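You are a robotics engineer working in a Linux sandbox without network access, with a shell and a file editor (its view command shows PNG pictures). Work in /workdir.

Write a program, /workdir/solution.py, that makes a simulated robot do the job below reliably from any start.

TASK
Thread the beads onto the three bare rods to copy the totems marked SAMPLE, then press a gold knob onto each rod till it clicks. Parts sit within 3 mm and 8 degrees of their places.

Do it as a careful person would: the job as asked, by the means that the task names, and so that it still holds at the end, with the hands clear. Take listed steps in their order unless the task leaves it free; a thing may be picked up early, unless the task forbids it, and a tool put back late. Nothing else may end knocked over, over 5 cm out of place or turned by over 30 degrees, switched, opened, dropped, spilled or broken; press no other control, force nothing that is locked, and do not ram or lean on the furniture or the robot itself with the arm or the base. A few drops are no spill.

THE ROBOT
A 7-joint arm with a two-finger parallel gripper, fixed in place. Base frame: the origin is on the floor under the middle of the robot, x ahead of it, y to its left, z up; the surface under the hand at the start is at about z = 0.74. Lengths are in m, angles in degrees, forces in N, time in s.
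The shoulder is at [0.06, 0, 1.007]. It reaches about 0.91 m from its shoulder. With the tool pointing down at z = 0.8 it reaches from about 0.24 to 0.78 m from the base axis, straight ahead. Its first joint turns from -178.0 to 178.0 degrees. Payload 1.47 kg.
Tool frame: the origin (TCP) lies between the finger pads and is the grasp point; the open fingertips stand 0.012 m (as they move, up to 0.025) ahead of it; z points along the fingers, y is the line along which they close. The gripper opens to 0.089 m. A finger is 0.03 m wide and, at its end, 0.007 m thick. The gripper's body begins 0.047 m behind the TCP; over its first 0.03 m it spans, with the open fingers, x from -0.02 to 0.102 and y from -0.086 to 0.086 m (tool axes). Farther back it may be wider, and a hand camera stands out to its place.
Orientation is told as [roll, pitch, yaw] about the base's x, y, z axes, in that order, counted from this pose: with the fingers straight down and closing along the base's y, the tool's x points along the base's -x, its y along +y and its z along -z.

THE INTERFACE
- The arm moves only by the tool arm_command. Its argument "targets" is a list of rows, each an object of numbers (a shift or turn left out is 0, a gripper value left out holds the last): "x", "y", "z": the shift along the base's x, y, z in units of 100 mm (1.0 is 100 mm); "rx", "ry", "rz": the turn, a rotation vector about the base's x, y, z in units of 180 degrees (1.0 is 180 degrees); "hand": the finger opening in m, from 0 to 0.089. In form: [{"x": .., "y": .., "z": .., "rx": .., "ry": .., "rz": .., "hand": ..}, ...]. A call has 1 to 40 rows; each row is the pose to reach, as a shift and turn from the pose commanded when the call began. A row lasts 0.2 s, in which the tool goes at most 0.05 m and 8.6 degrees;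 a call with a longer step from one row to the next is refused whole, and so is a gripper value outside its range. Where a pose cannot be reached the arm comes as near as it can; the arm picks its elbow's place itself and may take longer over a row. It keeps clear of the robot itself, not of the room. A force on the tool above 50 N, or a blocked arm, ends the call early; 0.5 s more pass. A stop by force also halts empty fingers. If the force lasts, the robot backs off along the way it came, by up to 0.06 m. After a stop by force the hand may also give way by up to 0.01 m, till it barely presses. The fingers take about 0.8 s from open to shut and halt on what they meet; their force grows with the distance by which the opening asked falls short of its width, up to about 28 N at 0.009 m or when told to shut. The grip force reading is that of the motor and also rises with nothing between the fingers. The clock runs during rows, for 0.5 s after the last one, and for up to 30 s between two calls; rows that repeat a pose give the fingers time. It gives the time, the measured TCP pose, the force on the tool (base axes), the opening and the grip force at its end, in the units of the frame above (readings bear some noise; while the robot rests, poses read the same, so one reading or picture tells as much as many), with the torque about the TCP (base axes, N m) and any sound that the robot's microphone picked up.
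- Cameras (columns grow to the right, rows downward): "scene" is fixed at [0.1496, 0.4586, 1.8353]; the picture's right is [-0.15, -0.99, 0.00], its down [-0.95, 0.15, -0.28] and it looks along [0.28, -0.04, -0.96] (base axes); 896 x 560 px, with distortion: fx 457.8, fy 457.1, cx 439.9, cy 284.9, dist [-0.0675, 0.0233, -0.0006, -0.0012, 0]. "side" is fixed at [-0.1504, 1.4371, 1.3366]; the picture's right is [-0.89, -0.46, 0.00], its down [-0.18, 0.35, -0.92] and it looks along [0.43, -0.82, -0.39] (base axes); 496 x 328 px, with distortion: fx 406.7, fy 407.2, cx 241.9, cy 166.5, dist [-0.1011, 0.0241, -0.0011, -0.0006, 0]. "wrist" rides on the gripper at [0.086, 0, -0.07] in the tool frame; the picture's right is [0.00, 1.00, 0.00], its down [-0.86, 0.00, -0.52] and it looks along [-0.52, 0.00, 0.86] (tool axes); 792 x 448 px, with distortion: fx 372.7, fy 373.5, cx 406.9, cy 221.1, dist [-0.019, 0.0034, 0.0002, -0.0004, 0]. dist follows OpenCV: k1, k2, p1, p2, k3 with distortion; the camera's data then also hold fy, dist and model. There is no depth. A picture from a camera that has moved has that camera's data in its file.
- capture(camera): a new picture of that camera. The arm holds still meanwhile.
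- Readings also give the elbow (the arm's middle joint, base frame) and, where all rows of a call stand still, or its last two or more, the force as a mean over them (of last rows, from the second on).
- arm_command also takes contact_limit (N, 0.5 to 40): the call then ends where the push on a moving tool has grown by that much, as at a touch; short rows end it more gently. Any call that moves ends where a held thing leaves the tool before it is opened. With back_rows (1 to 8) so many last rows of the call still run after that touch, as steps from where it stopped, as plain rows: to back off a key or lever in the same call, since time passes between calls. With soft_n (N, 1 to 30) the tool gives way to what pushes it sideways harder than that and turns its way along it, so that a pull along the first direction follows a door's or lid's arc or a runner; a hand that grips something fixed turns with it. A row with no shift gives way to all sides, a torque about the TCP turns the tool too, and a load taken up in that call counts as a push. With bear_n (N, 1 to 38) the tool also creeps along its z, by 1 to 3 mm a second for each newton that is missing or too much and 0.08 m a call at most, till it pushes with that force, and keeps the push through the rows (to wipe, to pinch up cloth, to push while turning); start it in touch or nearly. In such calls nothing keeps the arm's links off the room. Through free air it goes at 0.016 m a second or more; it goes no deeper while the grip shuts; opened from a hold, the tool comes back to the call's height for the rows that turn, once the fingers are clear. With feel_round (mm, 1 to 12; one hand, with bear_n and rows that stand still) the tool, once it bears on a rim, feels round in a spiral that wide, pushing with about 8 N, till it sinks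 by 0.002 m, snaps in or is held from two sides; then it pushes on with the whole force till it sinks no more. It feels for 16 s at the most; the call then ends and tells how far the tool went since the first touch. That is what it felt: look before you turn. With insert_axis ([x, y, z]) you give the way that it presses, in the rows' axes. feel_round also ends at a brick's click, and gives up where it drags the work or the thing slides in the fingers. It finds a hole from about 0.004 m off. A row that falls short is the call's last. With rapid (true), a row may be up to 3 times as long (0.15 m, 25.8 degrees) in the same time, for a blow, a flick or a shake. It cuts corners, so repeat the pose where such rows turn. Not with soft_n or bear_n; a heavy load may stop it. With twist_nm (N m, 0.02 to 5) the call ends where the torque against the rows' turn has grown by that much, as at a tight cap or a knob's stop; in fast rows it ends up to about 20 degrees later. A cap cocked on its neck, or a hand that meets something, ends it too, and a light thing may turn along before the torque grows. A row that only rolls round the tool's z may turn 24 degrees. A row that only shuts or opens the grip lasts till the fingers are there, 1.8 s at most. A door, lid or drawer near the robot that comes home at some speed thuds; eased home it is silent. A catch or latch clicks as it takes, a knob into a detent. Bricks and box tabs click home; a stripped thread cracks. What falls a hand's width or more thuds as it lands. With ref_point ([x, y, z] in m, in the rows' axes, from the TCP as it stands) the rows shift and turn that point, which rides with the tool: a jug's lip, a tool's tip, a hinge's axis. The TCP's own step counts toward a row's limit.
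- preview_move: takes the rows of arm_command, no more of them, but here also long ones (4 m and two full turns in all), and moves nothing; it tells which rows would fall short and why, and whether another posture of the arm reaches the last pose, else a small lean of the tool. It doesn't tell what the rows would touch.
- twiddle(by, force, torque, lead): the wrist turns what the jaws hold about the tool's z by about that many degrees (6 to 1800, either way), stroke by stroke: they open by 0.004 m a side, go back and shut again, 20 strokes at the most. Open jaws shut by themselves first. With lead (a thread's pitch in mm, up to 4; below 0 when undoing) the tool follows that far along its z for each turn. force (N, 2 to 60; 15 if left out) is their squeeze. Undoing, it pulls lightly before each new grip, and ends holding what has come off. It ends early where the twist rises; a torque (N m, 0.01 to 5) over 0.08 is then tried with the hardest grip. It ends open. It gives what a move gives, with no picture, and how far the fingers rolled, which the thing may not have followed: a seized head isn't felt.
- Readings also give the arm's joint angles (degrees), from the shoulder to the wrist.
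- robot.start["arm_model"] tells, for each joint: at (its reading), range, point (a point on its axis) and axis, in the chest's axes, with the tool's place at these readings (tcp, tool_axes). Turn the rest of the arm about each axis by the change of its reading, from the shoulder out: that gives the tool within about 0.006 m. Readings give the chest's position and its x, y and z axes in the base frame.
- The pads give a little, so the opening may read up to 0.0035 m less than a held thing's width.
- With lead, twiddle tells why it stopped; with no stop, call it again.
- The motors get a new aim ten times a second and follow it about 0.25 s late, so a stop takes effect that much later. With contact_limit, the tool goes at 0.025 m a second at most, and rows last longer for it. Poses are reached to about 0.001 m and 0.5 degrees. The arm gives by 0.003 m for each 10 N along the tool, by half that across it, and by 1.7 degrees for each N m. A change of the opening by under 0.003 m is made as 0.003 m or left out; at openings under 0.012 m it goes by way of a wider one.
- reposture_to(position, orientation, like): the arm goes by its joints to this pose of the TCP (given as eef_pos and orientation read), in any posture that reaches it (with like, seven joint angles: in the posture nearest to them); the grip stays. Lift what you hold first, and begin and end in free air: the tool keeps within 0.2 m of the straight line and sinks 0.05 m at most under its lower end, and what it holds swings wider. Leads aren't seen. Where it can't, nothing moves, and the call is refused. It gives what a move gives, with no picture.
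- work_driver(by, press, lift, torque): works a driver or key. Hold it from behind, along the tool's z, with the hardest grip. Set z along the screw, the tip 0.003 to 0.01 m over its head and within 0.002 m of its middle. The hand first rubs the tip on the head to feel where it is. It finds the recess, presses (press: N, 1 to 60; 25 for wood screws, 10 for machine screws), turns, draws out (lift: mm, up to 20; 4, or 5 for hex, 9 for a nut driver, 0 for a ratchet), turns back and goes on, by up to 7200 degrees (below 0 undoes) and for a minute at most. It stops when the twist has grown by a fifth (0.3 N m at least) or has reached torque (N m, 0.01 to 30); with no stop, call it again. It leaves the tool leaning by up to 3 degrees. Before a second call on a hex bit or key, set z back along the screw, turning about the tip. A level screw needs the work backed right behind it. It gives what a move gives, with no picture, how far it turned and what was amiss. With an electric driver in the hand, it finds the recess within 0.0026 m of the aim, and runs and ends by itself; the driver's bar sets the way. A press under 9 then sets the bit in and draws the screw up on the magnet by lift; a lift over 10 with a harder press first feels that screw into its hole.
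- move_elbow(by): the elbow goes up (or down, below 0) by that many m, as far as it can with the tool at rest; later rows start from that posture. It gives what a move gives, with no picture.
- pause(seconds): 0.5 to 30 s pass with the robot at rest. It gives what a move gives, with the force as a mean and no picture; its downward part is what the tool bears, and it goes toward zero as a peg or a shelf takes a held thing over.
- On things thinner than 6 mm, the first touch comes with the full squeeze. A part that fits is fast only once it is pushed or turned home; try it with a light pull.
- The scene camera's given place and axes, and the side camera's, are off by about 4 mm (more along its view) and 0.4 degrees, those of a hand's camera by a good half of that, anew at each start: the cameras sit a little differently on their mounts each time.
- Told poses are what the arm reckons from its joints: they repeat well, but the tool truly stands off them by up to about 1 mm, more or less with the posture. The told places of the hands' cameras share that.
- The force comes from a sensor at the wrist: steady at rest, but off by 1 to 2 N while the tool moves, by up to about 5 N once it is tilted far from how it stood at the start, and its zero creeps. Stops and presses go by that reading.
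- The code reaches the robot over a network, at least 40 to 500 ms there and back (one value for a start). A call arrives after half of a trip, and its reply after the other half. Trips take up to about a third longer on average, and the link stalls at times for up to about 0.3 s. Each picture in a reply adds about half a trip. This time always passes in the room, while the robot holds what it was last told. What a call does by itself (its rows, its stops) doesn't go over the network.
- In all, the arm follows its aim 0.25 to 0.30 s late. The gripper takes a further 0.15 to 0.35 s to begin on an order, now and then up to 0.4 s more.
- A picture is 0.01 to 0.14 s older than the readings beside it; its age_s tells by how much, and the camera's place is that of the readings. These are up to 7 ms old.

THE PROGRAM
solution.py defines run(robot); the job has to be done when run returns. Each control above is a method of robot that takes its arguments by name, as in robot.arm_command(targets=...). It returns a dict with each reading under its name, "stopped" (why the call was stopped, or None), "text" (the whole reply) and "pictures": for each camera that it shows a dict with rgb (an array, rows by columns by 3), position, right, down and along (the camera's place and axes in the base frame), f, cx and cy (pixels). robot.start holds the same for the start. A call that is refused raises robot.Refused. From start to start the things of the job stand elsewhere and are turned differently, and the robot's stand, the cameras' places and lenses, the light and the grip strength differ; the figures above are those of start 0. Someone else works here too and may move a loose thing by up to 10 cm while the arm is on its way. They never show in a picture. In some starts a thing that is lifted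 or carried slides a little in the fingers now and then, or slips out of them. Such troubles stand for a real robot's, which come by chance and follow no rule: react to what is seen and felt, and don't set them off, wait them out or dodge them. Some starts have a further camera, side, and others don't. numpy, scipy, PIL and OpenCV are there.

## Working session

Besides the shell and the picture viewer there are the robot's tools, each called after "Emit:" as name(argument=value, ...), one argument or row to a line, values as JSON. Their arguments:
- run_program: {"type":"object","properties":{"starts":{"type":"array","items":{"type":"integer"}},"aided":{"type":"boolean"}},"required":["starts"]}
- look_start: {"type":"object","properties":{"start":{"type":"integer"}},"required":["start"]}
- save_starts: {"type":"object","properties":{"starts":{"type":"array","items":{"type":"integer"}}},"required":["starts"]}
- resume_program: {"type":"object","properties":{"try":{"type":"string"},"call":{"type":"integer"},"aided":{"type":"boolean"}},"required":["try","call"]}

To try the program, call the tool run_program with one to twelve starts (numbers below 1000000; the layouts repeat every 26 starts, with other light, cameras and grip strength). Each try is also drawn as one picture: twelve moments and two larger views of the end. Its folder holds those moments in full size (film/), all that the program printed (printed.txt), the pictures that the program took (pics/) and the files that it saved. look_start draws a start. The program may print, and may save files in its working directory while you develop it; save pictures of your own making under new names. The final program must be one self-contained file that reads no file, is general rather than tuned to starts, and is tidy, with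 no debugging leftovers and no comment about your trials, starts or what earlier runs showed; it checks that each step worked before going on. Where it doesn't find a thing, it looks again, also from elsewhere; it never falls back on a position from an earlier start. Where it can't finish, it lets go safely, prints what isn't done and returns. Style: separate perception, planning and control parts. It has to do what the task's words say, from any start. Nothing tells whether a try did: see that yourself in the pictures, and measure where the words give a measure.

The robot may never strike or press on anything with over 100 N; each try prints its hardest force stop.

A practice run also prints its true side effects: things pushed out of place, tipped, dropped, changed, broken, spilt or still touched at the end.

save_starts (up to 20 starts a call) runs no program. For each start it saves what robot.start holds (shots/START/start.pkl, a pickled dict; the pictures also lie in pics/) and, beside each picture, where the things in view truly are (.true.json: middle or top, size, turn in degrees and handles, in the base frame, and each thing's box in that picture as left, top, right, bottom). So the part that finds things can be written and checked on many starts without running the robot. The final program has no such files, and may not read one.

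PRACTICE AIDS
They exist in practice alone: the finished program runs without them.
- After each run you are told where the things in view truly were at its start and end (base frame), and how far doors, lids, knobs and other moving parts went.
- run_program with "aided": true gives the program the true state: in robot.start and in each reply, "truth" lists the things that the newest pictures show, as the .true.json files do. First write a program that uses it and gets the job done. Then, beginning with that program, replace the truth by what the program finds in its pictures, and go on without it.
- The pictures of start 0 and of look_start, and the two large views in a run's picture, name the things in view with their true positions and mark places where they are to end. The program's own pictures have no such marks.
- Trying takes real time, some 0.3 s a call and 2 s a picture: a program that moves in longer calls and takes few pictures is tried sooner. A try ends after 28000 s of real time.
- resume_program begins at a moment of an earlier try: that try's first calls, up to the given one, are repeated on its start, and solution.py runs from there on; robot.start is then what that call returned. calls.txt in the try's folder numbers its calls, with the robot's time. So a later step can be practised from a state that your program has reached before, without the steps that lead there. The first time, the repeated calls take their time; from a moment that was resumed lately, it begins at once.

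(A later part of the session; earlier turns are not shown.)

```bash
cd /workdir; cat src/22_finding.py src/26_scene.py
```

```text
# ======================================================================================
# Perception: finding the table, the plates and the loose parts
# ======================================================================================

CELL = 0.005
GRID = np.dstack(np.meshgrid(np.arange(-0.7, 1.3, CELL), np.arange(-1.2, 1.2, CELL), indexing="ij"))


def grid_at(z):
    return np.dstack([GRID, np.full(GRID.shape[:2], z)])


def table_colour(views, spot):
    """The colour of the table round a spot on it."""
    points = grid_at(TABLE_Z)[np.linalg.norm(GRID - spot[:2], axis=2) < 0.2]
    colours = []
    for view in views:
        pixels = view.project(points)
        at = np.rint(pixels[view.inside(pixels) & ~view.lookup(view.hidden, pixels)]).astype(int)
        colours.append(cv2.blur(np.float32(view.rgb), (3, 3))[at[:, 1], at[:, 0]])
    colours = np.concatenate(colours) + 1
    ratios = colours / colours.sum(axis=1, keepdims=True)
    odd = np.linalg.norm(ratios - np.median(ratios, axis=0), axis=1)
    return colours[odd < np.median(odd)].mean(axis=0)


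def best_match(evidence, pattern, extent, allowed=True, step=4):
    """Where a pattern(along, across) fits a map best: its score, place and heading."""
    offsets = np.dstack(np.meshgrid(*[np.arange(-int(extent / CELL), int(extent / CELL) + 1) * CELL] * 2, indexing="ij"))
    best = (-np.inf, None, None)
    for heading in range(0, 180, step):
        kernel = np.float32(pattern(offsets @ level(heading)[:2], offsets @ level(heading + 90)[:2]))
        scores = np.where(allowed, cv2.filter2D(np.float32(evidence), -1, kernel, borderType=cv2.BORDER_CONSTANT), -np.inf)
        cell = np.unravel_index(scores.argmax(), scores.shape)
        best = max(best, (scores[cell], GRID[cell], float(heading)), key=lambda match: match[0])
    return best


def find_table(views, colour):
    """The rectangle that has the table's hue inside and other hues round it."""
    def pattern(along, across):
        out = np.maximum(np.abs(along) - TABLE_HALF[0], np.abs(across) - TABLE_HALF[1])
        return np.select([out < -0.06, out < 0, out < 0.06], [0.3, 1.0, -1.0])

    alike = seen = 0
    for view in views:
        shade = np.log((cv2.GaussianBlur(np.float32(view.rgb), (0, 0), 2.0) + 1) / colour)
        likeness = np.exp(-((shade[..., 0] + shade[..., 2] - 2 * shade[..., 1]) / 0.07) ** 2
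                          - ((shade[..., 0] - shade[..., 2]) / 0.18) ** 2 - (shade[..., 1] / 0.6) ** 2)
        pixels = view.project(grid_at(TABLE_Z))
        alike += view.lookup((likeness - 0.3) * ~view.hidden, pixels)
        seen += view.lookup(~view.hidden, pixels)
    _, place, heading = best_match(alike / np.maximum(seen, 1), pattern, 0.8, step=3)
    centre = np.r_[place, TABLE_Z]
    return Table(centre, heading if sind(heading - azimuth(centre)) < 0 else heading - 180)


def find_base(views, table):
    """The grey plate that lies on the table, or None."""
    def pattern(along, across):
        out = np.maximum(np.abs(along) - PLATE_HALF[0], np.abs(across) - PLATE_HALF[1])
        face, ring = out < 0, (out > 0) & (out < 0.025)
        return (face / face.sum() - ring / ring.sum()) / 2

    maps = np.array([view.labels_at(grid_at(PLATE_TOP)) for view in views])
    evidence = ((maps == GREY).sum(axis=0) - (maps == TABLE).sum(axis=0)) / np.maximum((maps != UNSEEN).sum(axis=0), 1)
    score, place, heading = best_match(evidence, pattern, 0.165, table.margin(grid_at(TABLE_Z)) > 0.02)
    if score < 0.4:
        return None
    base = Plate(np.r_[place, PLATE_TOP], heading)
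    fit_to_edges([(view, base) for view in views], {base: SLIDING_AND_TURNING}, (8, 4, 2))
    return base


def find_sample(views, table):
    """The row of three coloured columns, headed from left to right as the robot sees it, or None."""
    def pattern(along, across):
        spots = sum(np.hypot(along - k * ROD_SPACING, across) < 0.011 for k in (-1, 0, 1))
        return spots / spots.sum()

    allowed = table.margin(grid_at(TABLE_Z)) > -0.02
    painted = seen = 0
    for z in SAMPLE_TOP + np.arange(0.005, 0.12, 0.01):
        labels = np.array([view.labels_at(grid_at(z)[allowed]) for view in views])
        painted, seen = painted + (labels >= WHITE).sum(axis=0), seen + (labels != UNSEEN).sum(axis=0)
    evidence = np.zeros(allowed.shape)
    evidence[allowed] = painted / np.maximum(seen, 10)
    score, place, heading = best_match(evidence, pattern, 0.1, allowed)
    if score < 0.55:
        return None
    centre = np.r_[place, SAMPLE_TOP]
    return Plate(centre, heading if sind(heading - azimuth(centre)) < 0 else heading - 180)


def resting(colour, shape, spot, axis):
    """A part with this axis whose lowest point touches the table."""
    part = Part(colour, shape, spot, unit(axis))
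    part.centre = part.centre + UP * (TABLE_Z - part.cloud[:, 2].min())
    return part


def leaning(lean, heading):
    return cosd(lean) * UP + sind(lean) * level(heading)


def colour_blobs(view):
    """The colour and the convex outline of each patch of paint; gold counts as yellow."""
    for colour, label in LABELS.items():
        patch = view.labels == label
        if colour == "yellow":
            patch |= (view.labels == LABELS["orange"]) & (view.brightness < 0.9)
        patch = cv2.morphologyEx(np.uint8(patch), cv2.MORPH_CLOSE, np.ones((3, 3)))
        for contour in cv2.findContours(patch, cv2.RETR_EXTERNAL, cv2.CHAIN_APPROX_SIMPLE)[0]:
            hull = cv2.convexHull(contour)
            if cv2.contourArea(hull) > 60:
                yield colour, hull


def centroid(polygon):
    moments = cv2.moments(np.float32(polygon))
    return np.array([moments["m10"], moments["m01"]]) / moments["m00"]


def best_fit(view, colour, hull, guesses, keep):
    """Of these (shape, axis) guesses, the part that suits a patch best, after its misfit."""
    middle, area, fits = centroid(hull), cv2.contourArea(hull), []
    for shape, axis in guesses:
        part = resting(colour, shape, view.on_level(middle, TABLE_Z + 0.012), axis)
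        pixels = view.outline(part.cloud)[1]
        part.centre = part.centre + view.on_level(middle, part.centre[2]) - view.on_level(centroid(pixels), part.centre[2])
        if 0.45 < area / cv2.contourArea(np.float32(pixels)) < 1.3:
            fits.append((misfit(view, part), part))
    fits = [part for _, part in sorted(fits, key=lambda fit: fit[0])[:keep]]
    for part in fits:
        freedom = SLIDING if abs(part.axis[2]) > 0.999 else SLIDING_AND_TURNING
        if part.shape is BALL and freedom is not SLIDING:
            freedom = np.c_[freedom, motions(np.r_[0, 0, 0, 0.2 * unit(np.cross(UP, part.axis))])]
        fit_to_edges([(view, part)], {part: freedom}, (max(4, round(0.004 * view.scale(part.centre))), 4, 2))
    return min(((misfit(view, part), part) for part in fits), key=lambda fit: fit[0], default=(2.0, None))


STANDING = [(shape, UP) for shape in BEAD_SHAPES]
LYING_KNOB = [(KNOB, leaning(90 + KNOB_DROOP, heading)) for heading in range(0, 360, 15)]
FALLEN = ([(shape, level(heading)) for shape in (BARREL, DIAMOND, DISC) for heading in range(0, 180, 15)]
          + [(BALL, leaning(lean, heading)) for lean in (45, 65, 85) for heading in range(0, 360, 15)]
          + [(BELL, -UP)])


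def main_paint(view, part):
    return WHITE + 1 + view.shares(part.cloud)[WHITE + 1:].argmax()


def detect_parts(view, table):
    """The loose parts that a picture shows whole, each with its misfit."""
    found = []
    for colour, hull in colour_blobs(view):
        patch = cv2.fillConvexPoly(np.zeros(view.labels.shape, np.uint8), hull, 1) > 0
        rim = view.labels[grown(patch, 4) & ~patch]
        cut = not view.inside(hull[:, 0], border=2).all() or np.mean(rim == UNSEEN) > 0.1
        glare = colour == "white" and np.mean(rim > WHITE) > 0.2
        if cut or glare or table.margin(view.on_level(centroid(hull), TABLE_Z + 0.012)) < 0:
            continue
        fits = [best_fit(view, colour, hull, STANDING, 5)]
        if colour == "yellow":  # a knob's highlights outshine its outline, so it is fitted to the plain patch
            fits.append(best_fit(view.showing(patch), "gold", hull, LYING_KNOB + [(KNOB, UP)], 3))
        if min(fit[0] for fit in fits) > 0.6:
            error, part = best_fit(view, colour, hull, FALLEN, 5)
            fits.append((error + 0.2, part))
        error, part = min(fits, key=lambda fit: fit[0])
        if error < 0.85 and (part.shape is KNOB or colour == "white" or main_paint(view, part) == LABELS[colour]):
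            found.append((part, error))
    return found


# ======================================================================================
# Perception: what is known of the scene
# ======================================================================================

SAMPLE_HEIGHT = 0.19  # of the tallest totem that the sample's stand could carry
UNSURE = 2.0  # the doubt at which any new sighting replaces a part


def doubt_of(view, part, error):
    return error + 250 / view.scale(part.centre)


def paint_share(view, part):
    """The share of a part's pixels that has its colour."""
    own = {"gold": GOLDEN, "white": [WHITE, GREY]}.get(part.colour) or [LABELS[part.colour]]
    return view.shares(part.cloud)[own].sum()


def refitted(view, part):
    """A part fitted to the edges about its place, or None if they don't bear it out."""
    new = copy.copy(part)
    reach = max(4, round(0.004 * view.scale(part.centre)))
    if part.shape is KNOB:
        view = view.showing(np.isin(view.labels, GOLDEN) & view.mask([part.cloud], grow=reach))
    fit_to_edges([(view, new)], {new: SLIDING / 4 if part.upright else SLIDING_AND_TURNING / 4}, (reach, 4, 2, 2))
    return new if misfit(view, new) < 0.8 else None


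def shows(view, bead):
    """Tells whether a view shows a bead at its place. Much else looks white, so a white one has to hide all paint."""
    if bead.colour == "white":
        return view.shares(bead.cloud)[WHITE + 1:].sum() < 0.15 and misfit(view, bead) < 1.4
    return paint_share(view, bead) > 0.45


def fit_held(view, grip):
    """Where a part truly sits in the fingers, starting from where it is thought to; also gives the misfit.

    Its weight and a rod can only push it up or down and tip it. A level slide shows just in its size, which
    tells less than the look before the grasp did, so that is believed only where nothing else fits.
    """
    y = view.tool_axes[:, 1]
    fits = []
    for slide, sideways, reaches in ((0.003, 0.0, (10, 6, 4, 3, 2)), (0.008, 0.008, (30, 20, 12, 6, 4, 3, 2))):
        part = grip.carried_to(view.tcp, view.tool_axes)
        freedom = motions(slide * UP, 0.0005 * y, sideways * np.cross(y, UP), np.r_[0, 0, 0, 15 * slide * y],
                          np.r_[0, 0, 0, 0.01 * np.cross(y, part.axis)])
        fit_to_edges([(view, part)], {part: freedom}, reaches)
        fits.append((misfit(view, part) + 30 * sideways, part))
    log("held", *(f"{error:.2f}" for error, _ in fits), (fits[1][1].centre - fits[0][1].centre) @ np.cross(y, UP) * 1000)
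    part = min(fits, key=lambda fit: fit[0])[1]
    return part.held_by(view.tcp, view.tool_axes), misfit(view, part)


class Scene:
    """The table and the things on it, as the pictures have shown them so far."""

    def __init__(self):
        self.light = self.table = self.base = self.sample = None
        self.doubts = {}  # for each loose part, how unsure its place and kind are
        self.failed_grasps = []

    @property
    def parts(self):
        return list(self.doubts)

    def find_fixtures(self, views, spot):
        """Finds the table, the base and the sample; tells whether all were seen."""
        self.light = table_colour(views, spot)
        for view in views:
            view.label_colours(self.light)
        self.table = find_table(views, self.light)
        self.base, self.sample = find_base(views, self.table), find_sample(views, self.table)
        if self.sample:
            centre_on_paint(self.sample, views)
        return bool(self.base and self.sample)

    def loose_part_of(self, view):
        """A view without the sample and the threaded beads."""
        stand = box_corners(np.r_[-SAMPLE_HALF, TABLE_Z - SAMPLE_TOP], np.r_[SAMPLE_HALF, 0])
        totems = box_corners((-0.12, -0.035, 0), (0.12, 0.035, SAMPLE_HEIGHT))
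        clouds = [self.sample.place(stand), self.sample.place(totems)]
        clouds += [part.cloud for index in range(3) for part in self.base.parts(index)]
        return view.without([cloud for cloud in clouds if view.depth(cloud).max() > 0.05])

    def note_parts(self, view):
        """Adds the loose parts that a view shows, and forgets those whose places it shows bare."""
        view = self.loose_part_of(view)
        for part in self.parts:
            if view.shares(part.cloud)[TABLE] > 0.65 and not refitted(view, part):
                del self.doubts[part]
        for part, error in detect_parts(view, self.table):
            rivals = [old for old in self.doubts if np.linalg.norm(old.centre - part.centre) < 0.024]
            if not any(self.stands(old, view, part, error) for old in rivals):
                for old in rivals:
                    del self.doubts[old]
                self.doubts[part] = doubt_of(view, part, error)

    def stands(self, old, view, new, error):
        """Tells whether a known part holds its place against a new sighting. From straight above, some shapes look alike."""
        if self.doubts[old] >= UNSURE or paint_share(view, old) < 0.3:
            return False
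        rival = (old.kind, old.upright) != (new.kind, new.upright) and refitted(view, old)
        return doubt_of(view, new, error) > self.doubts[old] + 0.15 or rival and misfit(view, rival) < error + 0.25

    def distrust_parts(self):
        self.doubts = dict.fromkeys(self.doubts, UNSURE)

    def update(self, view):
        """Takes in a new view. Tells whether the base is still known."""
        known = view.shares(self.base.corners)[TABLE] < 0.2 or self.follow_base(view)
        self.note_parts(view)
        return known

    def confirm(self, view, part):
        """A part as a view from close by shows it, or None if it isn't about there."""
        for old in self.parts:
            if old.kind == part.kind and np.linalg.norm(old.centre - part.centre) < 0.012:
                new = refitted(view, old) or (old if view.shares(old.cloud)[TABLE] < 0.25 else None)
                if new:
                    self.doubts[new] = self.doubts.pop(old)
                return new
        return None

    def calibrate(self, views, reaches):
        """Betters the calibration, so that these views agree on where the beads are."""
        views, sightings = [self.loose_part_of(view) for view in views], []
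        for part in self.parts:
            showing = [view for view in views if view.inside(view.project(part.cloud)).all() and paint_share(view, part) > 0.55]
            if part.shape is not KNOB and part.upright and len(showing) > 1:
                sightings += [(view, part) for view in showing]
        if sightings:
            fit_to_edges(sightings, {part: SLIDING for _, part in sightings}, reaches, views[0].calibration)

    def follow_base(self, *views):
        """Fits the base to new views, also where it has been moved; tells whether it fits.

        A level view tells little of the distance, so there it is first shifted just across the line of sight.
        """
        right, _, along = views[0].axes
        trials = [(self.base, motions(0.002 * right, 0.002 * UP), 1.2)] if along[2] > -0.5 else []
        for guess, freedom, most in trials + [(self.base, SLIDING_AND_TURNING / 4, 1.15), (None, SLIDING_AND_TURNING / 4, 1.0)]:
            guess = guess or find_base(views, self.table)
            if guess:
                heading = self.base.heading + wrap(2 * (guess.heading - self.base.heading)) / 2
                plate = replace(self.base, centre=at_height(guess.centre, PLATE_TOP), heading=heading)
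                fit_to_edges([(view, plate) for view in views], {plate: freedom}, (6, 4, 3, 3))
                log("base", (plate.centre - self.base.centre)[:2] * 1000, min(misfit(view, plate) for view in views))
                if min(misfit(view, plate) for view in views) < most:
                    self.base = plate
                    return True
        return False
```

```bash
cd /workdir; cat src/50_job.py
```

```text
# ======================================================================================
# The job
# ======================================================================================

HOVER = 0.03  # of a held part over the rod's tip while it is lined up
PAD_GIVE = 0.0004  # by which the opening reads less than a held part's width


class Job:
    """The steps of the job, each of which checks its outcome."""

    def __init__(self, robot):
        self.arm, self.scene = Arm(robot), Scene()
        camera = robot.start["pictures"]["scene"]
        along = np.array(camera["along"])
        self.workplace = camera["position"] + along * (TABLE_Z - camera["position"][2]) / along[2]
        self.grip = None  # the held part, in the tool frame
        self.tilt_at_pick = 0.0

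    # ---------------------------------------------------------------- moving and looking

    def look(self):
        view = self.arm.look()
        if self.scene.light is not None:
            view.label_colours(self.scene.light)
        return view

    def past_grip(self, view):
        """A view without the held part."""
        return view.without([self.grip.carried_to(view.tcp, view.tool_axes).cloud]) if self.grip else view

    def route_to(self, goal, hand=None, rod=None, but=None):
        opening = max(self.arm.opening, hand or 0.0)
        return plan_route(room_of(self.scene, but, rod), self.arm.pose, goal, opening)

    def travel(self, goal, hand=None, rod=None):
        length, angle = self.arm.pose.span(goal)
        if length > 0.012 or angle > 10:
            self.arm.follow(self.route_to(goal, hand, rod)[:-1], hand)
            self.arm.raise_elbow()
        self.arm.follow([goal], hand)

    def hover_over(self, kind, index, height, opening):
        """Brings the fingertips over a rod that has just been given a part. Gives their (turn, tilt) and the view from there."""
        scene = self.scene
        for _ in range(3):
            point = scene.base.tip(index) + UP * height
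            _, lean = plan_pressing(room_of(scene, rod=index), point, self.arm.pose, opening)
            if not lean:
                raise Trouble("the rod is out of reach")
            self.travel(pressing_pose(point, *lean), opening, rod=index)
            view = self.look()
            if not scene.follow_base(view.without([scene.base.next_part(index, kind).cloud])):
                self.find_base_again()
            elif np.linalg.norm(scene.base.tip(index) + UP * height - point) < 0.008:
                return lean, view
        raise Trouble("the base's place stays unsure")

    # ---------------------------------------------------------------- getting to know the scene

    def sweep(self, shift):
        heading = azimuth(self.workplace)
        views = []
        for pose in survey_poses(heading, 1 if azimuth(self.arm.pose.p) > heading else -1, shift):
            if not views:
                self.arm.follow([raised(self.arm.pose, 1.12)], hand=0.0)
            self.arm.follow([pose])
            self.arm.raise_elbow()
            views.append(self.past_grip(self.look()))
        return views

    def survey(self):
        """Finds the things, calibrates the camera on them and reads the sample."""
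        scene, views = self.scene, []
        for shift in (0, 15, -15):
            views += self.sweep(shift)
            if scene.find_fixtures(views, self.workplace):
                break
        else:
            raise Trouble("the base and the sample were not both found")
        fronts = sample_poses(scene.sample, room_of(scene))
        side = 1 if not fronts or fronts[0].turn > 0 else -1
        for pose in calibration_poses(scene.base.centre, side):
            if posture_for(pose).feasible and room_of(scene).clearance(pose, 0.0) > 0.02:
                self.travel(pose)
                views.append(self.look())
        for view in views:
            scene.note_parts(view)
        scene.calibrate(views, (8, 5, 3, 2, 2))
        scene.follow_base(*views)
        log("calibration", self.arm.calibration.errors.round(1).tolist())
        self.read_sample(fronts, views)

    def read_sample(self, poses, others):
        scene, fronts = self.scene, []
        for pose in poses:
            self.travel(pose)
            fronts.append(self.look())
            on_hand = [part.kind for part in scene.parts]
            earlier, scene.sample = scene.sample, read_sample(scene.sample, fronts[-2:], others, on_hand)
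            log("sample", round(scene.sample.centre[2], 4), [[name_of(kind) for kind in stack] for stack in scene.sample.stacks])
            lacking = Counter(sum(scene.sample.stacks, [])) - Counter(on_hand)
            if not lacking or len(fronts) > 2 and earlier.stacks == scene.sample.stacks:
                break
        if not fronts:
            raise Trouble("the sample can't be seen from the front")
        if cosd(scene.base.heading - scene.sample.heading) < 0:
            scene.base.heading += 180
        scene.base.rod_lengths = tuple(height_of(stack) + ROD_SPARE for stack in scene.sample.stacks)

    def search(self, kind):
        """The loose parts of this kind. Where none is known, it looks round the hand, then all over the table."""
        def nearby():
            self.travel(overview_pose(self.arm.position), hand=0.0)
            return [self.look()]

        for find_views in (list, nearby, *(partial(self.sweep, shift) for shift in (0, 17, -17))):
            for view in find_views():
                self.scene.update(view)
            parts = [part for part in self.scene.parts if part.kind == kind]
            if parts:
                return parts
            log("SEARCH", name_of(kind))
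            self.scene.distrust_parts()
        raise Hopeless(f"no loose {name_of(kind)} was found")

    # ---------------------------------------------------------------- taking and setting down

    def check_on(self, part, view):
        """Takes in a view of a part and what is round it, and gives the part as it lies now."""
        if not self.scene.update(view):
            self.find_base_again()
            raise Trouble("the base has been moved")
        seen = self.scene.confirm(view, part)
        if not seen:
            raise Trouble(f"the {name_of(part.kind)} is not where it was")
        return seen

    def find_base_again(self):
        views = self.sweep(0)
        if not self.scene.follow_base(*views):
            raise Trouble("the base was not found again")

    def approach(self, part, grasp):
        """Brings the open fingers round a part, looking at it all the way. Gives the part as it lies."""
        arm, name, opening = self.arm, name_of(part.kind), opening_for(part.shape)
        planned, views = grasp.pose(part), []
        arm.follow(self.route_to(backed_off(planned, LOOK_BACK), opening)[:-1], opening)
        arm.raise_elbow()
        for by in (LOOK_BACK, 0.036):
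            views.append(self.look())
            part = self.check_on(part, views[-1])
            self.scene.calibrate(views, (3, 2))
            pose = grasp.pose(part)
            if planned.span(pose)[1] > 25 or grasp_hazard(room_of(self.scene, but=part), pose, opening) == np.inf:
                raise Trouble(f"the {name} can't be grasped as planned")
            arm.follow([backed_off(pose, by)])
        view = self.look()
        if view.shares(part.cloud)[TABLE] > 0.5:
            self.scene.note_parts(view)
            raise Trouble(f"the {name} is not where it was")
        if not arm.feel_to(pose, 8.0) and np.linalg.norm(arm.position - pose.p) > 0.003:
            raise Trouble(f"the hand met something on its way to the {name}")
        return part

    def pick(self, part, grasp):
        """Grasps a part, checks its width between the fingers and lifts it."""
        arm, scene = self.arm, self.scene
        log("pick", name_of(part.kind), part.centre, "turn", grasp.pose(part).turn, "tilt", grasp.tilt)
        scene.failed_grasps.append(grasp.pose(part))  # till it has worked
        part = self.approach(part, grasp)
        arm.set_fingers(0.0)
        log("gripped", part.centre, arm.opening, arm.force)
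        self.grip = replace(grasp.grip(part), centre=(part.centre - arm.position) @ arm.axes * [1, 0, 1])
        self.tilt_at_pick = grasp.tilt
        del scene.doubts[part]
        square = part.upright or grasp.aslant % 180 == 0
        if square and abs(arm.opening + PAD_GIVE - 2 * part.shape.radius) > 0.0022:
            self.let_go()
            raise Trouble(f"the fingers missed the {name_of(part.kind)}")
        scene.failed_grasps.pop()
        arm.follow([backed_off(grasp.pose(part), LOOK_BACK)])

    def let_go(self):
        self.arm.set_fingers(max(opening_for(self.grip.shape), self.arm.opening + 0.01))
        self.grip = None

    def put_down(self, index=None):
        """Sets the held part on a free spot of the table, from where it can be taken to a rod."""
        arm, grip = self.arm, self.grip
        pose = plan_put_down(self.scene, grip, self.tilt_at_pick, index, arm.pose)
        if not pose:
            raise Trouble("there is no free spot to set the part down")
        log("put down", pose.p, "turn", pose.turn, "tilt", pose.tilt)
        self.travel(backed_off(pose, LOOK_BACK))
        arm.follow([backed_off(pose, 0.02)])
        arm.feel_to(pose, 5.0)
        self.scene.doubts[grip.carried_to(arm.position, arm.axes)] = UNSURE
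        self.let_go()
        arm.follow([backed_off(pose, LOOK_BACK)])

    def fetch(self, kind, index):
        """Takes up a part so that it can go onto a rod. Where all lie awkwardly, one is shifted first."""
        scene = self.scene
        for _ in range(3):
            parts = self.search(kind)
            choice = choose(scene, parts, partial(plan_grasp, scene, index=index, start=self.arm.pose))
            if choice:
                return self.pick(*choice)
            choice = choose(scene, parts, partial(plan_lifting, scene, start=self.arm.pose))
            if not choice:
                break
            self.pick(*choice)
            self.put_down(index)
        raise Trouble(f"there is no way to grasp the {name_of(kind)}")

    # ---------------------------------------------------------------- threading and pressing

    def line_up(self, index):
        """Holds the part over a rod and looks where both truly are. Gives the hand's turn and the depth to go."""
        arm, scene = self.arm, self.scene
        for _ in range(4):
            _, option = plan_threading(room_of(scene, rod=index), self.grip, scene.base, index, arm.pose)
            if not option:
                raise BadGrip("the part can't be brought onto the rod as it is held")
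            turn, depth = option
            hover = upright_pose(self.grip, scene.base.tip(index) + UP * HOVER, turn)
            self.travel(hover, rod=index)
            view = self.look()
            self.grip, error = fit_held(view, self.grip)
            if error > 1.1:
                raise BadGrip("the part has turned in the fingers")
            if not scene.follow_base(self.past_grip(view)):
                self.find_base_again()
                continue
            length, angle = hover.span(upright_pose(self.grip, scene.base.tip(index) + UP * HOVER, turn))
            log("line up", index, "turn", turn, "tilt", hover.tilt, "depth", depth, "fit", error, "off", length * 1000, angle)
            if length < 0.006 and angle < 6:
                return turn, min(depth, threading_depth(self.grip, scene.base.free_length(index)))
        raise Trouble("the part could not be lined up with the rod")

    def sunk(self, index):
        """How far the held part's foot is below a rod's tip."""
        return self.scene.base.tip(index)[2] - self.grip.carried_to(self.arm.position, self.arm.axes).foot[2]

    def feel_onto(self, index, depth):
        """Lowers the held part step by step, giving way as its chamfer leads it. Tells whether it came that deep."""
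        arm = self.arm
        start, unloaded, load, stalls = arm.position, arm.force, np.zeros(3), 0
        for _ in range(20):
            before = self.sunk(index)
            aside = at_height(load, 0) * (np.hypot(*load[:2]) > 0.6)
            down = min(np.interp(load[2], (1.0, 3.0, 6.0), (0.002, 0.0007, 0.0)), max(depth - before, 0.0007))
            arm.push(0.0003 * aside / max(1, np.linalg.norm(aside) / 3) - UP * down)
            load = arm.force - unloaded
            log("step", self.sunk(index) * 1000, load @ np.array([level(arm.pose.heading), level(arm.pose.heading + 90), UP]).T)
            if self.sunk(index) > depth - 0.0005:
                log("entered", _, ((arm.position - start) @ np.array([level(arm.pose.heading), level(arm.pose.heading + 90)]).T * 1000).round(1))
                return True
            stalls = stalls + 1 if load[2] > 3 and self.sunk(index) < before + 0.0003 else 0
            if stalls > 3 or np.hypot(*(arm.position - start)[:2]) > 0.004:
                break
        return False

    def find_rod(self, index):
        """Gets the held part onto a rod's tip, probing beside the place seen where that fails. Gives the depth to go."""
        arm = self.arm
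        for side, spread in ((0, 0.0025), (90, 0.0025), (0, 0.005)):
            turn, depth = self.line_up(index)
            for aside in np.outer((0, spread, -spread), level(arm.pose.heading + side)):
                arm.follow([upright_pose(self.grip, self.scene.base.tip(index) + aside + UP * 0.003, turn)])
                if self.feel_onto(index, min(depth, 0.007)):
                    return depth
                log("NOT IN", self.sunk(index) * 1000)
                arm.follow([arm.pose.shifted(UP * (self.sunk(index) + 0.008))])
            arm.follow([arm.pose.shifted(UP * HOVER)])
        raise BadGrip("the part does not go onto the rod")

    def thread(self, index):
        """Lowers the held part down a rod and lets it go."""
        arm = self.arm
        depth = self.find_rod(index)
        if depth > self.sunk(index) + 0.002:
            arm.feel_to(arm.pose.shifted(UP * (self.sunk(index) - depth)), 8.0)
            log("sunk", not arm.reading["stopped"], self.sunk(index) * 1000, [0, 0, 0])
        rise = self.sunk(index) + 0.045
        self.let_go()
        arm.follow([arm.pose.shifted(UP * rise)])

    def sees_on_rod(self, kind, index):
        """Tells whether a bead lies on top of a stack. Where one look doesn't show it, it looks from elsewhere."""
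        scene = self.scene
        if shows(self.look(), scene.base.next_part(index, kind)):
            return True
        log("LOOK AGAIN")
        _, view = self.hover_over(kind, index, 0.05, opening=0.06)
        found = shows(view, scene.base.next_part(index, kind))
        if not found:
            scene.note_parts(view)
        return found

    def put_on(self, kind, index, holds):
        """Gets a part of this kind onto a rod; `holds` is the check that it is there."""
        for _ in range(8):
            try:
                if not self.grip:
                    self.fetch(kind, index)
                self.thread(index)
            except Hopeless:
                raise
            except Trouble as trouble:
                log("TROUBLE", trouble)
                over_rod = np.hypot(*(self.arm.position - self.scene.base.rod(index))[:2]) < 0.05
                self.recover(trouble, index)
                if self.grip or not over_rod:
                    continue
            if holds(kind, index):
                self.scene.base = self.scene.base.topped(index, kind)
                return
        raise Trouble(f"the {name_of(kind)} could not be put on its rod")

    def recover(self, trouble, index):
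        """Takes the hand up, and sets down a part that has to be grasped anew."""
        arm = self.arm
        if self.grip and arm.opening < 2 * self.grip.shape.radius - 0.012:
            log("LOST", arm.position)
            self.let_go()
        with suppress(Trouble):
            arm.follow([arm.pose.shifted(UP * 0.05)])
        if self.grip and isinstance(trouble, BadGrip):
            self.put_down(index)

    def bear_down(self, force):
        """Pushes straight down, step by step, till a click is heard or the force is reached. Tells whether it clicked."""
        arm = self.arm
        start, unloaded, arm.sounds = arm.position, arm.force, ""
        for _ in range(18):
            load = arm.force - unloaded
            if arm.heard_click or load[2] > force:
                break
            give = 0.0004 * at_height(load, 0) / max(1, np.hypot(*load[:2]) / 5)
            arm.push(at_height(start + give - arm.position, -0.0025))
        log("pressed", (arm.position - start) * 1000, arm.force - unloaded)
        return arm.heard_click

    def press_home(self, kind, index):
        """Presses on a knob's point with the shut fingertips till it clicks.

        Tells whether one is there at all: that is felt, as in a picture a yellow bead may pass for it.
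        """
        arm, scene = self.arm, self.scene
        height = kind[1].height - SOCKET_DEPTH
        for force in (24.0, 30.0, 36.0):
            lean, _ = self.hover_over(kind, index, height + 0.02, opening=0.0)
            top = scene.base.tip(index) + UP * height
            arm.follow([pressing_pose(top + UP * 0.01, *lean)])
            touched = not arm.feel_to(pressing_pose(top - UP * 0.01, *lean), 3.0, step=0.002)
            log("press", lean, touched, (arm.position + fingertip(0) * arm.axes[:, 2] - top) * 1000, arm.force)
            clicked = touched and self.bear_down(force)
            arm.follow([pressing_pose(top + UP * 0.02, *lean)])
            if clicked or not touched:
                return clicked
        raise Trouble("the knob did not click")

    def run(self):
        """Does the job as far as it can be done, and tells what is left undone."""
        undone = {}

        def attempt(index, step, *arguments):
            try:
                if index not in undone:
                    step(*arguments)
            except Trouble as trouble:
                undone[index] = str(trouble)
                log("GIVEN UP", index, trouble)
                self.come_clear()

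        attempt("all", self.survey)
        if not undone:
            far_to_near = sorted(range(3), key=lambda index: -radius(self.scene.base.rod(index)))
            for index in far_to_near:
                for kind in self.scene.sample.stacks[index]:
                    attempt(index, self.put_on, kind, index, self.sees_on_rod)
            for index in far_to_near:
                attempt(index, self.put_on, GOLD_KNOB, index, self.press_home)
        self.come_clear()
        return undone

    def come_clear(self):
        """Sets down whatever is held, and takes the hand up and away from everything."""
        with suppress(Trouble):
            if self.grip:
                self.put_down()
        with suppress(Trouble):
            self.arm.follow([raised(self.arm.pose, 1.08)])


def run(robot):
    undone = Job(robot).run()
    for index, reason in undone.items():
        print(f"Not done: {dict(enumerate(('left', 'middle', 'right'))).get(index, 'any')} totem: {reason}")
    if not undone:
        print("All three totems are built and their knobs have clicked.")
```

```bash
cd /workdir; cat src/30_planning.py src/32_grasps.py
```

```text
# ======================================================================================
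# Planning: reach, clearance and routes
# ======================================================================================

UPPER_ARM, UPPER_ARM_KINK = 0.2977, 10.16
FOREARM, FOREARM_KINK = 0.3512, 12.75
FLANGE_TO_TCP, WRIST_OFFSET = 0.247, 0.076
# Spheres that hold the forearm: how far each lies before the wrist and to the right, and its radius
FOREARM_SPHERES = np.array([(0.0, -0.01, 0.062), (0.0, 0.06, 0.064), (0.05, 0.075, 0.056), (0.1, 0.06, 0.058),
                            (0.14, 0.02, 0.068), (0.19, 0.0, 0.072), (0.25, 0.0, 0.08), (0.31, 0.0, 0.085)])
ELBOW_RADIUS, ELBOW_OFFSET = 0.07, 0.075
MOST_SWING = 102  # farther to the left, the arm comes near the robot's mast


@dataclass
class Posture:
    """The arm with its elbow up."""
    elbow: np.ndarray
    wrist: np.ndarray
    stretch: float  # from the shoulder to the wrist
    wrist_roll: float
    wrist_bend: float
    hand_roll: float
    spheres: np.ndarray  # the middles of spheres that hold the forearm and the elbow

    @property
    def strain(self):
        """Zero with room to spare, and one at a limit of the reach or of a joint."""
        return max(0.0, (self.stretch - 0.618) / 0.02, (0.2 - self.stretch) / 0.03, (abs(self.wrist_roll) - 105) / 20,
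                   (24 - self.wrist_bend) / 10, (self.wrist_bend - 140) / 10, (abs(self.hand_roll) - 150) / 15,
                   (azimuth(self.wrist) - MOST_SWING + 4) / 14)

    @property
    def feasible(self):
        return self.strain < 1

    @property
    def joint_angles(self):
        outward = level(azimuth(self.wrist))
        upper, fore = (np.degrees(np.arctan2(link @ outward, link[2])) for link in (self.elbow - SHOULDER, self.wrist - self.elbow))
        upper, fore = upper - UPPER_ARM_KINK, fore % 360 + FOREARM_KINK
        return [float(a) for a in (azimuth(self.wrist), upper, 0, fore - upper, self.wrist_roll, self.wrist_bend, self.hand_roll)]


def posture_for(pose):
    x, _, z = pose.axes.T
    wrist = flange = pose.p - FLANGE_TO_TCP * z
    for _ in range(8):
        stretch = np.linalg.norm(wrist - SHOULDER)
        outward, left = unit(wrist - SHOULDER), level(azimuth(wrist) + 90)
        along = min((stretch ** 2 + UPPER_ARM ** 2 - FOREARM ** 2) / (2 * stretch), UPPER_ARM)
        elbow = SHOULDER + along * outward + np.sqrt(max(UPPER_ARM ** 2 - along ** 2, 0)) * np.cross(outward, left)
        forearm = turned(left * np.radians(FOREARM_KINK)) @ unit(wrist - elbow)
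        ahead = unit(forearm - (forearm @ z) * z + 1e-9)
        wrist = (wrist + 3 * (flange - WRIST_OFFSET * ahead)) / 4
    hinge = np.cross(ahead, z)
    wrist_roll = np.degrees(np.arctan2(np.cross(left, hinge) @ forearm, left @ hinge))
    hand_roll = np.degrees(np.arctan2(np.cross(ahead, x) @ z, ahead @ x))
    spheres = np.r_[wrist - FOREARM_SPHERES[:, :2] @ [forearm, hinge], [elbow, elbow - ELBOW_OFFSET * left]]
    return Posture(elbow, wrist, stretch, wrist_roll, angle_between(forearm, z), wrap(hand_roll + pose.turn) - pose.turn, spheres)


def column(centre, r, low, high):
    """Points on an upright cylinder."""
    heights = np.linspace(low, high, int((high - low) / 0.01) + 2)
    return np.concatenate([circle(r, z, max(6, int(r * 600))) for z in heights]) + at_height(centre, 0)


def slab(plate, half, low, high):
    """Points on the sides and the top of a block that lies along a plate."""
    xs, ys = (np.linspace(-h, h, int(h / 0.006) + 1) for h in half)
    top = np.array([[x, y, 0.0] for x in xs for y in ys])
    rim = top[(np.abs(top[:, :2]) > half - 1e-6).any(axis=1)]
    layers = [top + UP * high] + [rim + UP * z for z in np.arange(low, high, 0.015)]
    return plate.place(np.concatenate(layers) - UP * plate.centre[2])


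@dataclass(eq=False)
class Room:
    """What the arm must keep clear of: points on the things, the table and the wall."""
    points: np.ndarray
    table: Table

    def clearance(self, pose, opening):
        """The least gap, up to 0.05 m, that the hand and the forearm leave."""
        axes, boxes, posture = pose.axes, hand_boxes(opening), posture_for(pose)
        corners = np.array([box_corners(*box) for box in boxes]) @ axes.T + pose.p
        radii = np.r_[FOREARM_SPHERES[:, 2], ELBOW_RADIUS, ELBOW_RADIUS]
        gaps = [0.05, corners[len(finger_boxes(opening)):, :, 2].min() - TABLE_Z, self.table.from_wall(corners).min(),
                (posture.spheres[:, 2] - radii).min() - TABLE_Z, (cdist(self.points, posture.spheres) - radii).min()]
        near = np.all((self.points > corners.min(axis=(0, 1)) - 0.05) & (self.points < corners.max(axis=(0, 1)) + 0.05), axis=1)
        local = ((self.points[near] - pose.p) @ axes)[:, None]
        out = np.maximum(boxes[:, 0] - local, local - boxes[:, 1])
        gaps.append(np.min(np.linalg.norm(np.maximum(out, 0), axis=2) + np.minimum(out.max(axis=2), 0), initial=1.0))
        return min(gaps)


def camera_pose(position, looking, tilt, twist=0.0):
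    """The tool pose that puts the camera at a place, with the fingers toward `looking` and below its view."""
    pose = Pose.headed(position, looking + 180 + twist, tilt)
    return pose.moved_to(position - pose.axes @ CAMERA_SEAT)


def survey_poses(heading, side, shift=0.0):
    """A near and a far sweep that together show the table round this heading."""
    near = [(0.40, 1.10, 25, side * a) for a in (45, 0, -45)]
    far = [(0.56, 1.14, 50, side * a) for a in (-51, -17, 17, 51)]
    return [Pose(around_shoulder(r, min(heading + a + shift, MOST_SWING), z), 0, tilt) for r, z, tilt, a in near + far]


def overview_pose(spot):
    """A view of the table round a spot."""
    r, z, tilt = (0.40, 1.10, 25) if radius(spot) < 0.5 else (0.54, 1.12, 35)
    return Pose(around_shoulder(r, min(azimuth(spot), MOST_SWING), z), 0, tilt)


def calibration_poses(spot, side):
    """Views of one spot from all round."""
    spot = around_shoulder(np.clip(radius(spot), 0.40, 0.52), azimuth(spot), 1.0)
    return [Pose(spot + UP * lift, side * turn, tilt)
            for turn, tilt, lift in ((-135, 0, 0.0), (-45, 10, 0.04), (45, 0, -0.02), (135, -15, 0.03))]


def sample_poses(sample, room):
    """Level views of the sample's front, the squarest first."""
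    poses = []
    for aslant in (0, 15, -15, 30, -30, 42, -42):
        looking = sample.heading + 90 + aslant
        for twist in (0, 15, -15):
            pose = camera_pose(at_height(sample.centre, 1.02) - 0.29 * level(looking), looking, -52, twist)
            if abs(pose.turn) < 150 and posture_for(pose).feasible and room.clearance(pose, 0.0) > 0.025:
                poses.append(pose)
                break
    return poses


def room_of(scene, but=None, rod=None):
    """The room as the scene has it, without one loose part or one of the rods."""
    points = [slab(scene.sample, SAMPLE_HALF, TABLE_Z, SAMPLE_TOP), slab(scene.base, PLATE_HALF, TABLE_Z, PLATE_TOP)]
    points += [part.cloud[::4] for part in scene.parts if part is not but]
    for index in range(3):
        points.append(column(scene.sample.rod(index), 0.03, SAMPLE_TOP, SAMPLE_TOP + SAMPLE_HEIGHT))
        if index != rod:
            height = PLATE_TOP + (scene.base.rod_lengths[index] or SAMPLE_HEIGHT)
            points.append(column(scene.base.rod(index), ROD_RADIUS, PLATE_TOP, height))
            points += [part.cloud[::4] + UP * 0.003 for part in scene.base.parts(index)]
    return Room(np.concatenate(points), scene.table)


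TRAVEL_HEIGHTS = (0.99, 1.04, 1.09, 1.14)
TABLE_GAP = 0.0015  # under the fingertips when they grip
SIDE_GAP = 0.007  # between an open finger and the part
LOOK_BACK = 0.065  # from where a part gets its last look
TURNS = np.arange(-135, 136, 15)


def cheapest(options, judge):
    """Of (effort, option) pairs, the least sum of effort and penalty, and its option; None if all are ruled out."""
    best, least = None, np.inf
    for effort, option in sorted(options, key=lambda pair: pair[0]):
        if effort >= least:
            break
        cost = effort + judge(option)
        if cost < least:
            best, least = option, cost
    return least, best


def hazard(room, poses, opening):
    """A penalty for poses that come close to something or to a limit; infinite if one touches or is out of reach."""
    strain = max(posture_for(pose).strain for pose in poses)
    gap = min(room.clearance(pose, opening) for pose in poses) if strain < 1 else 0.0
    return np.inf if gap < 0.002 else 3 * max(1 - gap / 0.016, 0) ** 2 + strain ** 2


def effort_of(pose, start):
    return abs(pose.turn) / 200 + abs(pose.turn - start.turn) / 300 + max(abs(pose.turn) - 110, 0) / 50


def raised(pose, z):
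    """The pose at a travel height, drawn in as far as the reach demands."""
    for r in np.arange(max(radius(pose.p), 0.26), 0.26, -0.02):
        high = replace(pose, p=around_shoulder(r, azimuth(pose.p), max(z, pose.p[2])))
        if posture_for(high).stretch < 0.625:
            return high
    return replace(pose, p=around_shoulder(0.26, azimuth(pose.p), max(z, pose.p[2])))


def way_between(a, b, step=0.025):
    length, angle = a.span(b)
    return [a.blend(b, share) for share in np.linspace(0, 1, int(max(length / step, angle / 10)) + 2)[1:]]


def plan_route(room, start, goal, opening):
    """Poses that lead from one pose up, over all things and down to another."""
    def judge(route):
        poses = [pose for a, b in zip(route, route[1:]) for pose in way_between(a, b, 0.04)]
        if not all(posture_for(pose).feasible for pose in poses[:-1]):
            return np.inf
        gap = min(room.clearance(pose, opening) for pose in poses)
        return np.inf if gap < 0.005 else 10 * max(1 - gap / 0.035, 0) ** 2

    options = []
    for z in TRAVEL_HEIGHTS:
        first, last = raised(start, z), raised(goal, z)
        middle = first.blend(last, 0.5)
        plain = [raised(Pose(around_shoulder(np.clip(radius(pose.p), 0.36, 0.52), azimuth(pose.p), pose.p[2]), pose.turn), z)
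                 for pose in (first, middle, last)]
        options += [(10 * z + extra, [first, *via, last])
                    for extra, via in ((0, []), (0.7, plain[1:2]), (1.4, plain[::2]))]
    _, route = cheapest(options, judge)
    if not route:
        raise Trouble("no free way leads there")
    return route + [goal]


def opening_for(shape):
    return 2 * (shape.radius + SIDE_GAP)


def grasp_pose(part, heading, tilt):
    """The pose that has a part's waist between the pads, with their lowest corner just over the table."""
    room = part.centre[2] - TABLE_Z - TABLE_GAP + 0.0005
    from_side = min(0.0152, 3 * room / (cosd(tilt) + 3 * abs(sind(tilt))))
    from_tip = (room - from_side * abs(sind(tilt))) / cosd(tilt)
    waist = np.array([np.sign(tilt) * (from_side - 0.0152), 0, fingertip(2 * part.shape.radius) - from_tip])
    pose = Pose.headed(part.centre, heading, tilt)
    return pose.shifted(UP * 0.0005 - pose.axes @ waist)


def backed_off(pose, by):
    """A pose on the line along which a grasp is approached and left."""
    return pose.shifted(by * unit(UP - pose.axes[:, 2]))


def grasp_hazard(room, grasp, opening):
    """The penalty for a grasp with its approach."""
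    near = backed_off(grasp, LOOK_BACK)
    penalty = hazard(room, [grasp, backed_off(grasp, 0.015), backed_off(grasp, 0.04), near], opening)
    return penalty if penalty == np.inf else penalty + hazard(room, way_between(near, raised(near, TRAVEL_HEIGHTS[0])), opening)


def upright_pose(grip, foot, turn):
    """The pose that holds a part upright with its foot at a place."""
    x, y, z = grip.axis
    pose = Pose(foot, turn, np.degrees(np.arctan2(x, -z)), -np.degrees(np.arcsin(y)))
    return pose.shifted(-pose.axes @ grip.foot)


def threading_depth(grip, free_length):
    """How far a held part can go down a rod before the fingers meet the stack or the rod meets the palm."""
    pad = box_corners((-0.0152, 0, -0.01), (0.0152, 0, fingertip(2 * grip.shape.radius)))
    to_stack = free_length - 0.002 + min(((pad - grip.foot) @ grip.axis).min(), 0)
    to_palm = (grip.foot[2] + 0.041) / max(-grip.axis[2], 0.1)
    return float(np.clip(min(to_stack, to_palm), 0.006, SOCKET_DEPTH - 0.002 if grip.shape is KNOB else 0.06))


def plan_threading(room, grip, base, index, start):
    """The cost of the best way to put a held part on a rod, and its (turn of the hand, depth)."""
    def judge(option):
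        turn, depth = option
        poses = [upright_pose(grip, tip + UP * height, turn) for height in (-depth, -depth / 2, 0.0, 0.03, 0.06)]
        return hazard(room, poses, opening_for(grip.shape))

    tip, deepest = base.tip(index), threading_depth(grip, base.free_length(index))
    return cheapest([(effort_of(Pose(tip, turn), start) + 25 * (deepest - depth), (turn, depth))
                     for turn in TURNS for depth in np.unique(np.minimum(deepest, (0.06, 0.04, 0.016)))], judge)


@dataclass
class Grasp:
    """A way to grasp a part: the hand's heading, counted from the part's own, and its tilt."""
    aslant: float
    tilt: float

    def pose(self, part):
        own = azimuth(part.centre) if part.upright else heading_of(-part.axis)
        return grasp_pose(part, own + self.aslant, self.tilt)

    def grip(self, part):
        """The part in the tool frame, with its head toward the hand if either end may be the head."""
        pose = self.pose(part)
        grip = part.held_by(pose.p, pose.axes)
        return replace(grip, axis=-grip.axis) if part.shape.reversible and grip.axis[2] > 0 else grip


def standing_grasps():
    return [(abs(tilt) / 20 + (tilt < 0) / 4, Grasp(turn, tilt))
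            for tilt in (0, 10, -10, 15, 20, -18, 25, 30, 35, 42, 50) for turn in TURNS]


def grasp_effort(scene, pose, start):
    """The effort of going to a grasp; each like one that has failed adds to it."""
    return effort_of(pose, start) + 3 * sum(length < 0.02 and angle < 14 for length, angle in map(pose.span, scene.failed_grasps))


def plan_grasp(scene, part, index, start):
    """The cost of the best grasp for taking a part to a rod, and that grasp."""
    table_room, rod_room = room_of(scene, but=part), room_of(scene, but=part, rod=index)
    onward = {}

    def judge(grasp):
        grip = grasp.grip(part)
        lean = round(np.degrees(np.arctan2(grip.axis[0], -grip.axis[2])))
        if lean not in onward:
            onward[lean] = plan_threading(rod_room, grip, scene.base, index, Pose(grip.centre))[0] if abs(lean) < 75 else np.inf
        return onward[lean] + (onward[lean] < np.inf and grasp_hazard(table_room, grasp.pose(part), opening_for(part.shape)))

    options = standing_grasps() if part.upright else [
        (abs(tilt - 48) / 15, Grasp(aslant, tilt)) for tilt in (54, 48, 42, 36, 30, 20, 10) for aslant in (0, 180)]
    return cheapest([(effort + grasp_effort(scene, grasp.pose(part), start), grasp) for effort, grasp in options], judge)


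def plan_lifting(scene, part, start):
    """The cost of the best grasp for just shifting a part, and that grasp."""
    room = room_of(scene, but=part)
    options = standing_grasps() if part.upright else [
        (abs(tilt) / 20 + abs(aslant) / 8, Grasp(end + aslant, tilt))
        for tilt in (0, 10, -10, 20, -18, 28, -28, 35, 42, 50) for end in (0, 180) for aslant in range(-60, 61, 15)]
    return cheapest([(effort + grasp_effort(scene, grasp.pose(part), start), grasp) for effort, grasp in options],
                    lambda grasp: grasp_hazard(room, grasp.pose(part), opening_for(part.shape)))


def choose(scene, parts, plan):
    """Of like parts, the one that is easiest to take by a plan, with its grasp; or None."""
    plans = {part: plan(part) for part in parts}
    part = min(parts, key=lambda part: plans[part][0] + scene.doubts[part])
    return plans[part][1] and (part, plans[part][1])


def plan_put_down(scene, grip, tilt, index, start):
    """A pose that sets a held part down on a free spot, if possible one from where it can be taken to a rod; or None."""
    def judge(pose):
        penalty = grasp_hazard(room, pose, opening_for(grip.shape))
        if penalty == np.inf or index is None:
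            return 2 * penalty
        return 2 * penalty + min(plan_grasp(scene, grip.carried_to(pose.p, pose.axes), index, pose)[0], 20)

    room, options = room_of(scene), []
    for r in (0.36, 0.42, 0.48, 0.54):
        for heading in azimuth(scene.table.centre) + np.arange(-70, 71, 10):
            spot = around_shoulder(r, heading, TABLE_Z)
            free = min(np.linalg.norm((room.points - spot)[:, :2], axis=1).min(), scene.table.margin(spot), 0.12)
            for pose in (Pose(spot, turn, tilt) for turn in (-105, -75, 75, 105) if free > 0.045):
                pose = pose.shifted(UP * (TABLE_Z - grip.carried_to(pose.p, pose.axes).cloud[:, 2].min()))
                options.append((2 * np.linalg.norm(pose.p - start.p) + 20 * (0.12 - free) + abs(pose.turn - start.turn) / 300, pose))
    return cheapest(sorted(options, key=lambda option: option[0])[:48], judge)[1]


def pressing_pose(top, turn, tilt):
    """The pose that has the middle of the shut fingertips at a place."""
    pose = Pose(top, turn, tilt)
    return pose.shifted(-fingertip(0.0) * pose.axes[:, 2])


def plan_pressing(room, top, start, opening):
    """The cost of the most upright way to press down from a place, and its (turn, tilt)."""
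    return cheapest([(tilt / 3 + effort_of(Pose(top, turn), start), (turn, tilt)) for tilt in range(0, 41, 4) for turn in TURNS],
                    lambda option: hazard(room, [pressing_pose(top + UP * z, *option) for z in (-0.032, 0.0)], opening))


def giving_way(axes, force):
    """By how much the arm must be told to go into something to push on it with this force."""
    return axes @ (np.array([0.00015, 0.00015, 0.0003]) * (force @ axes))
```

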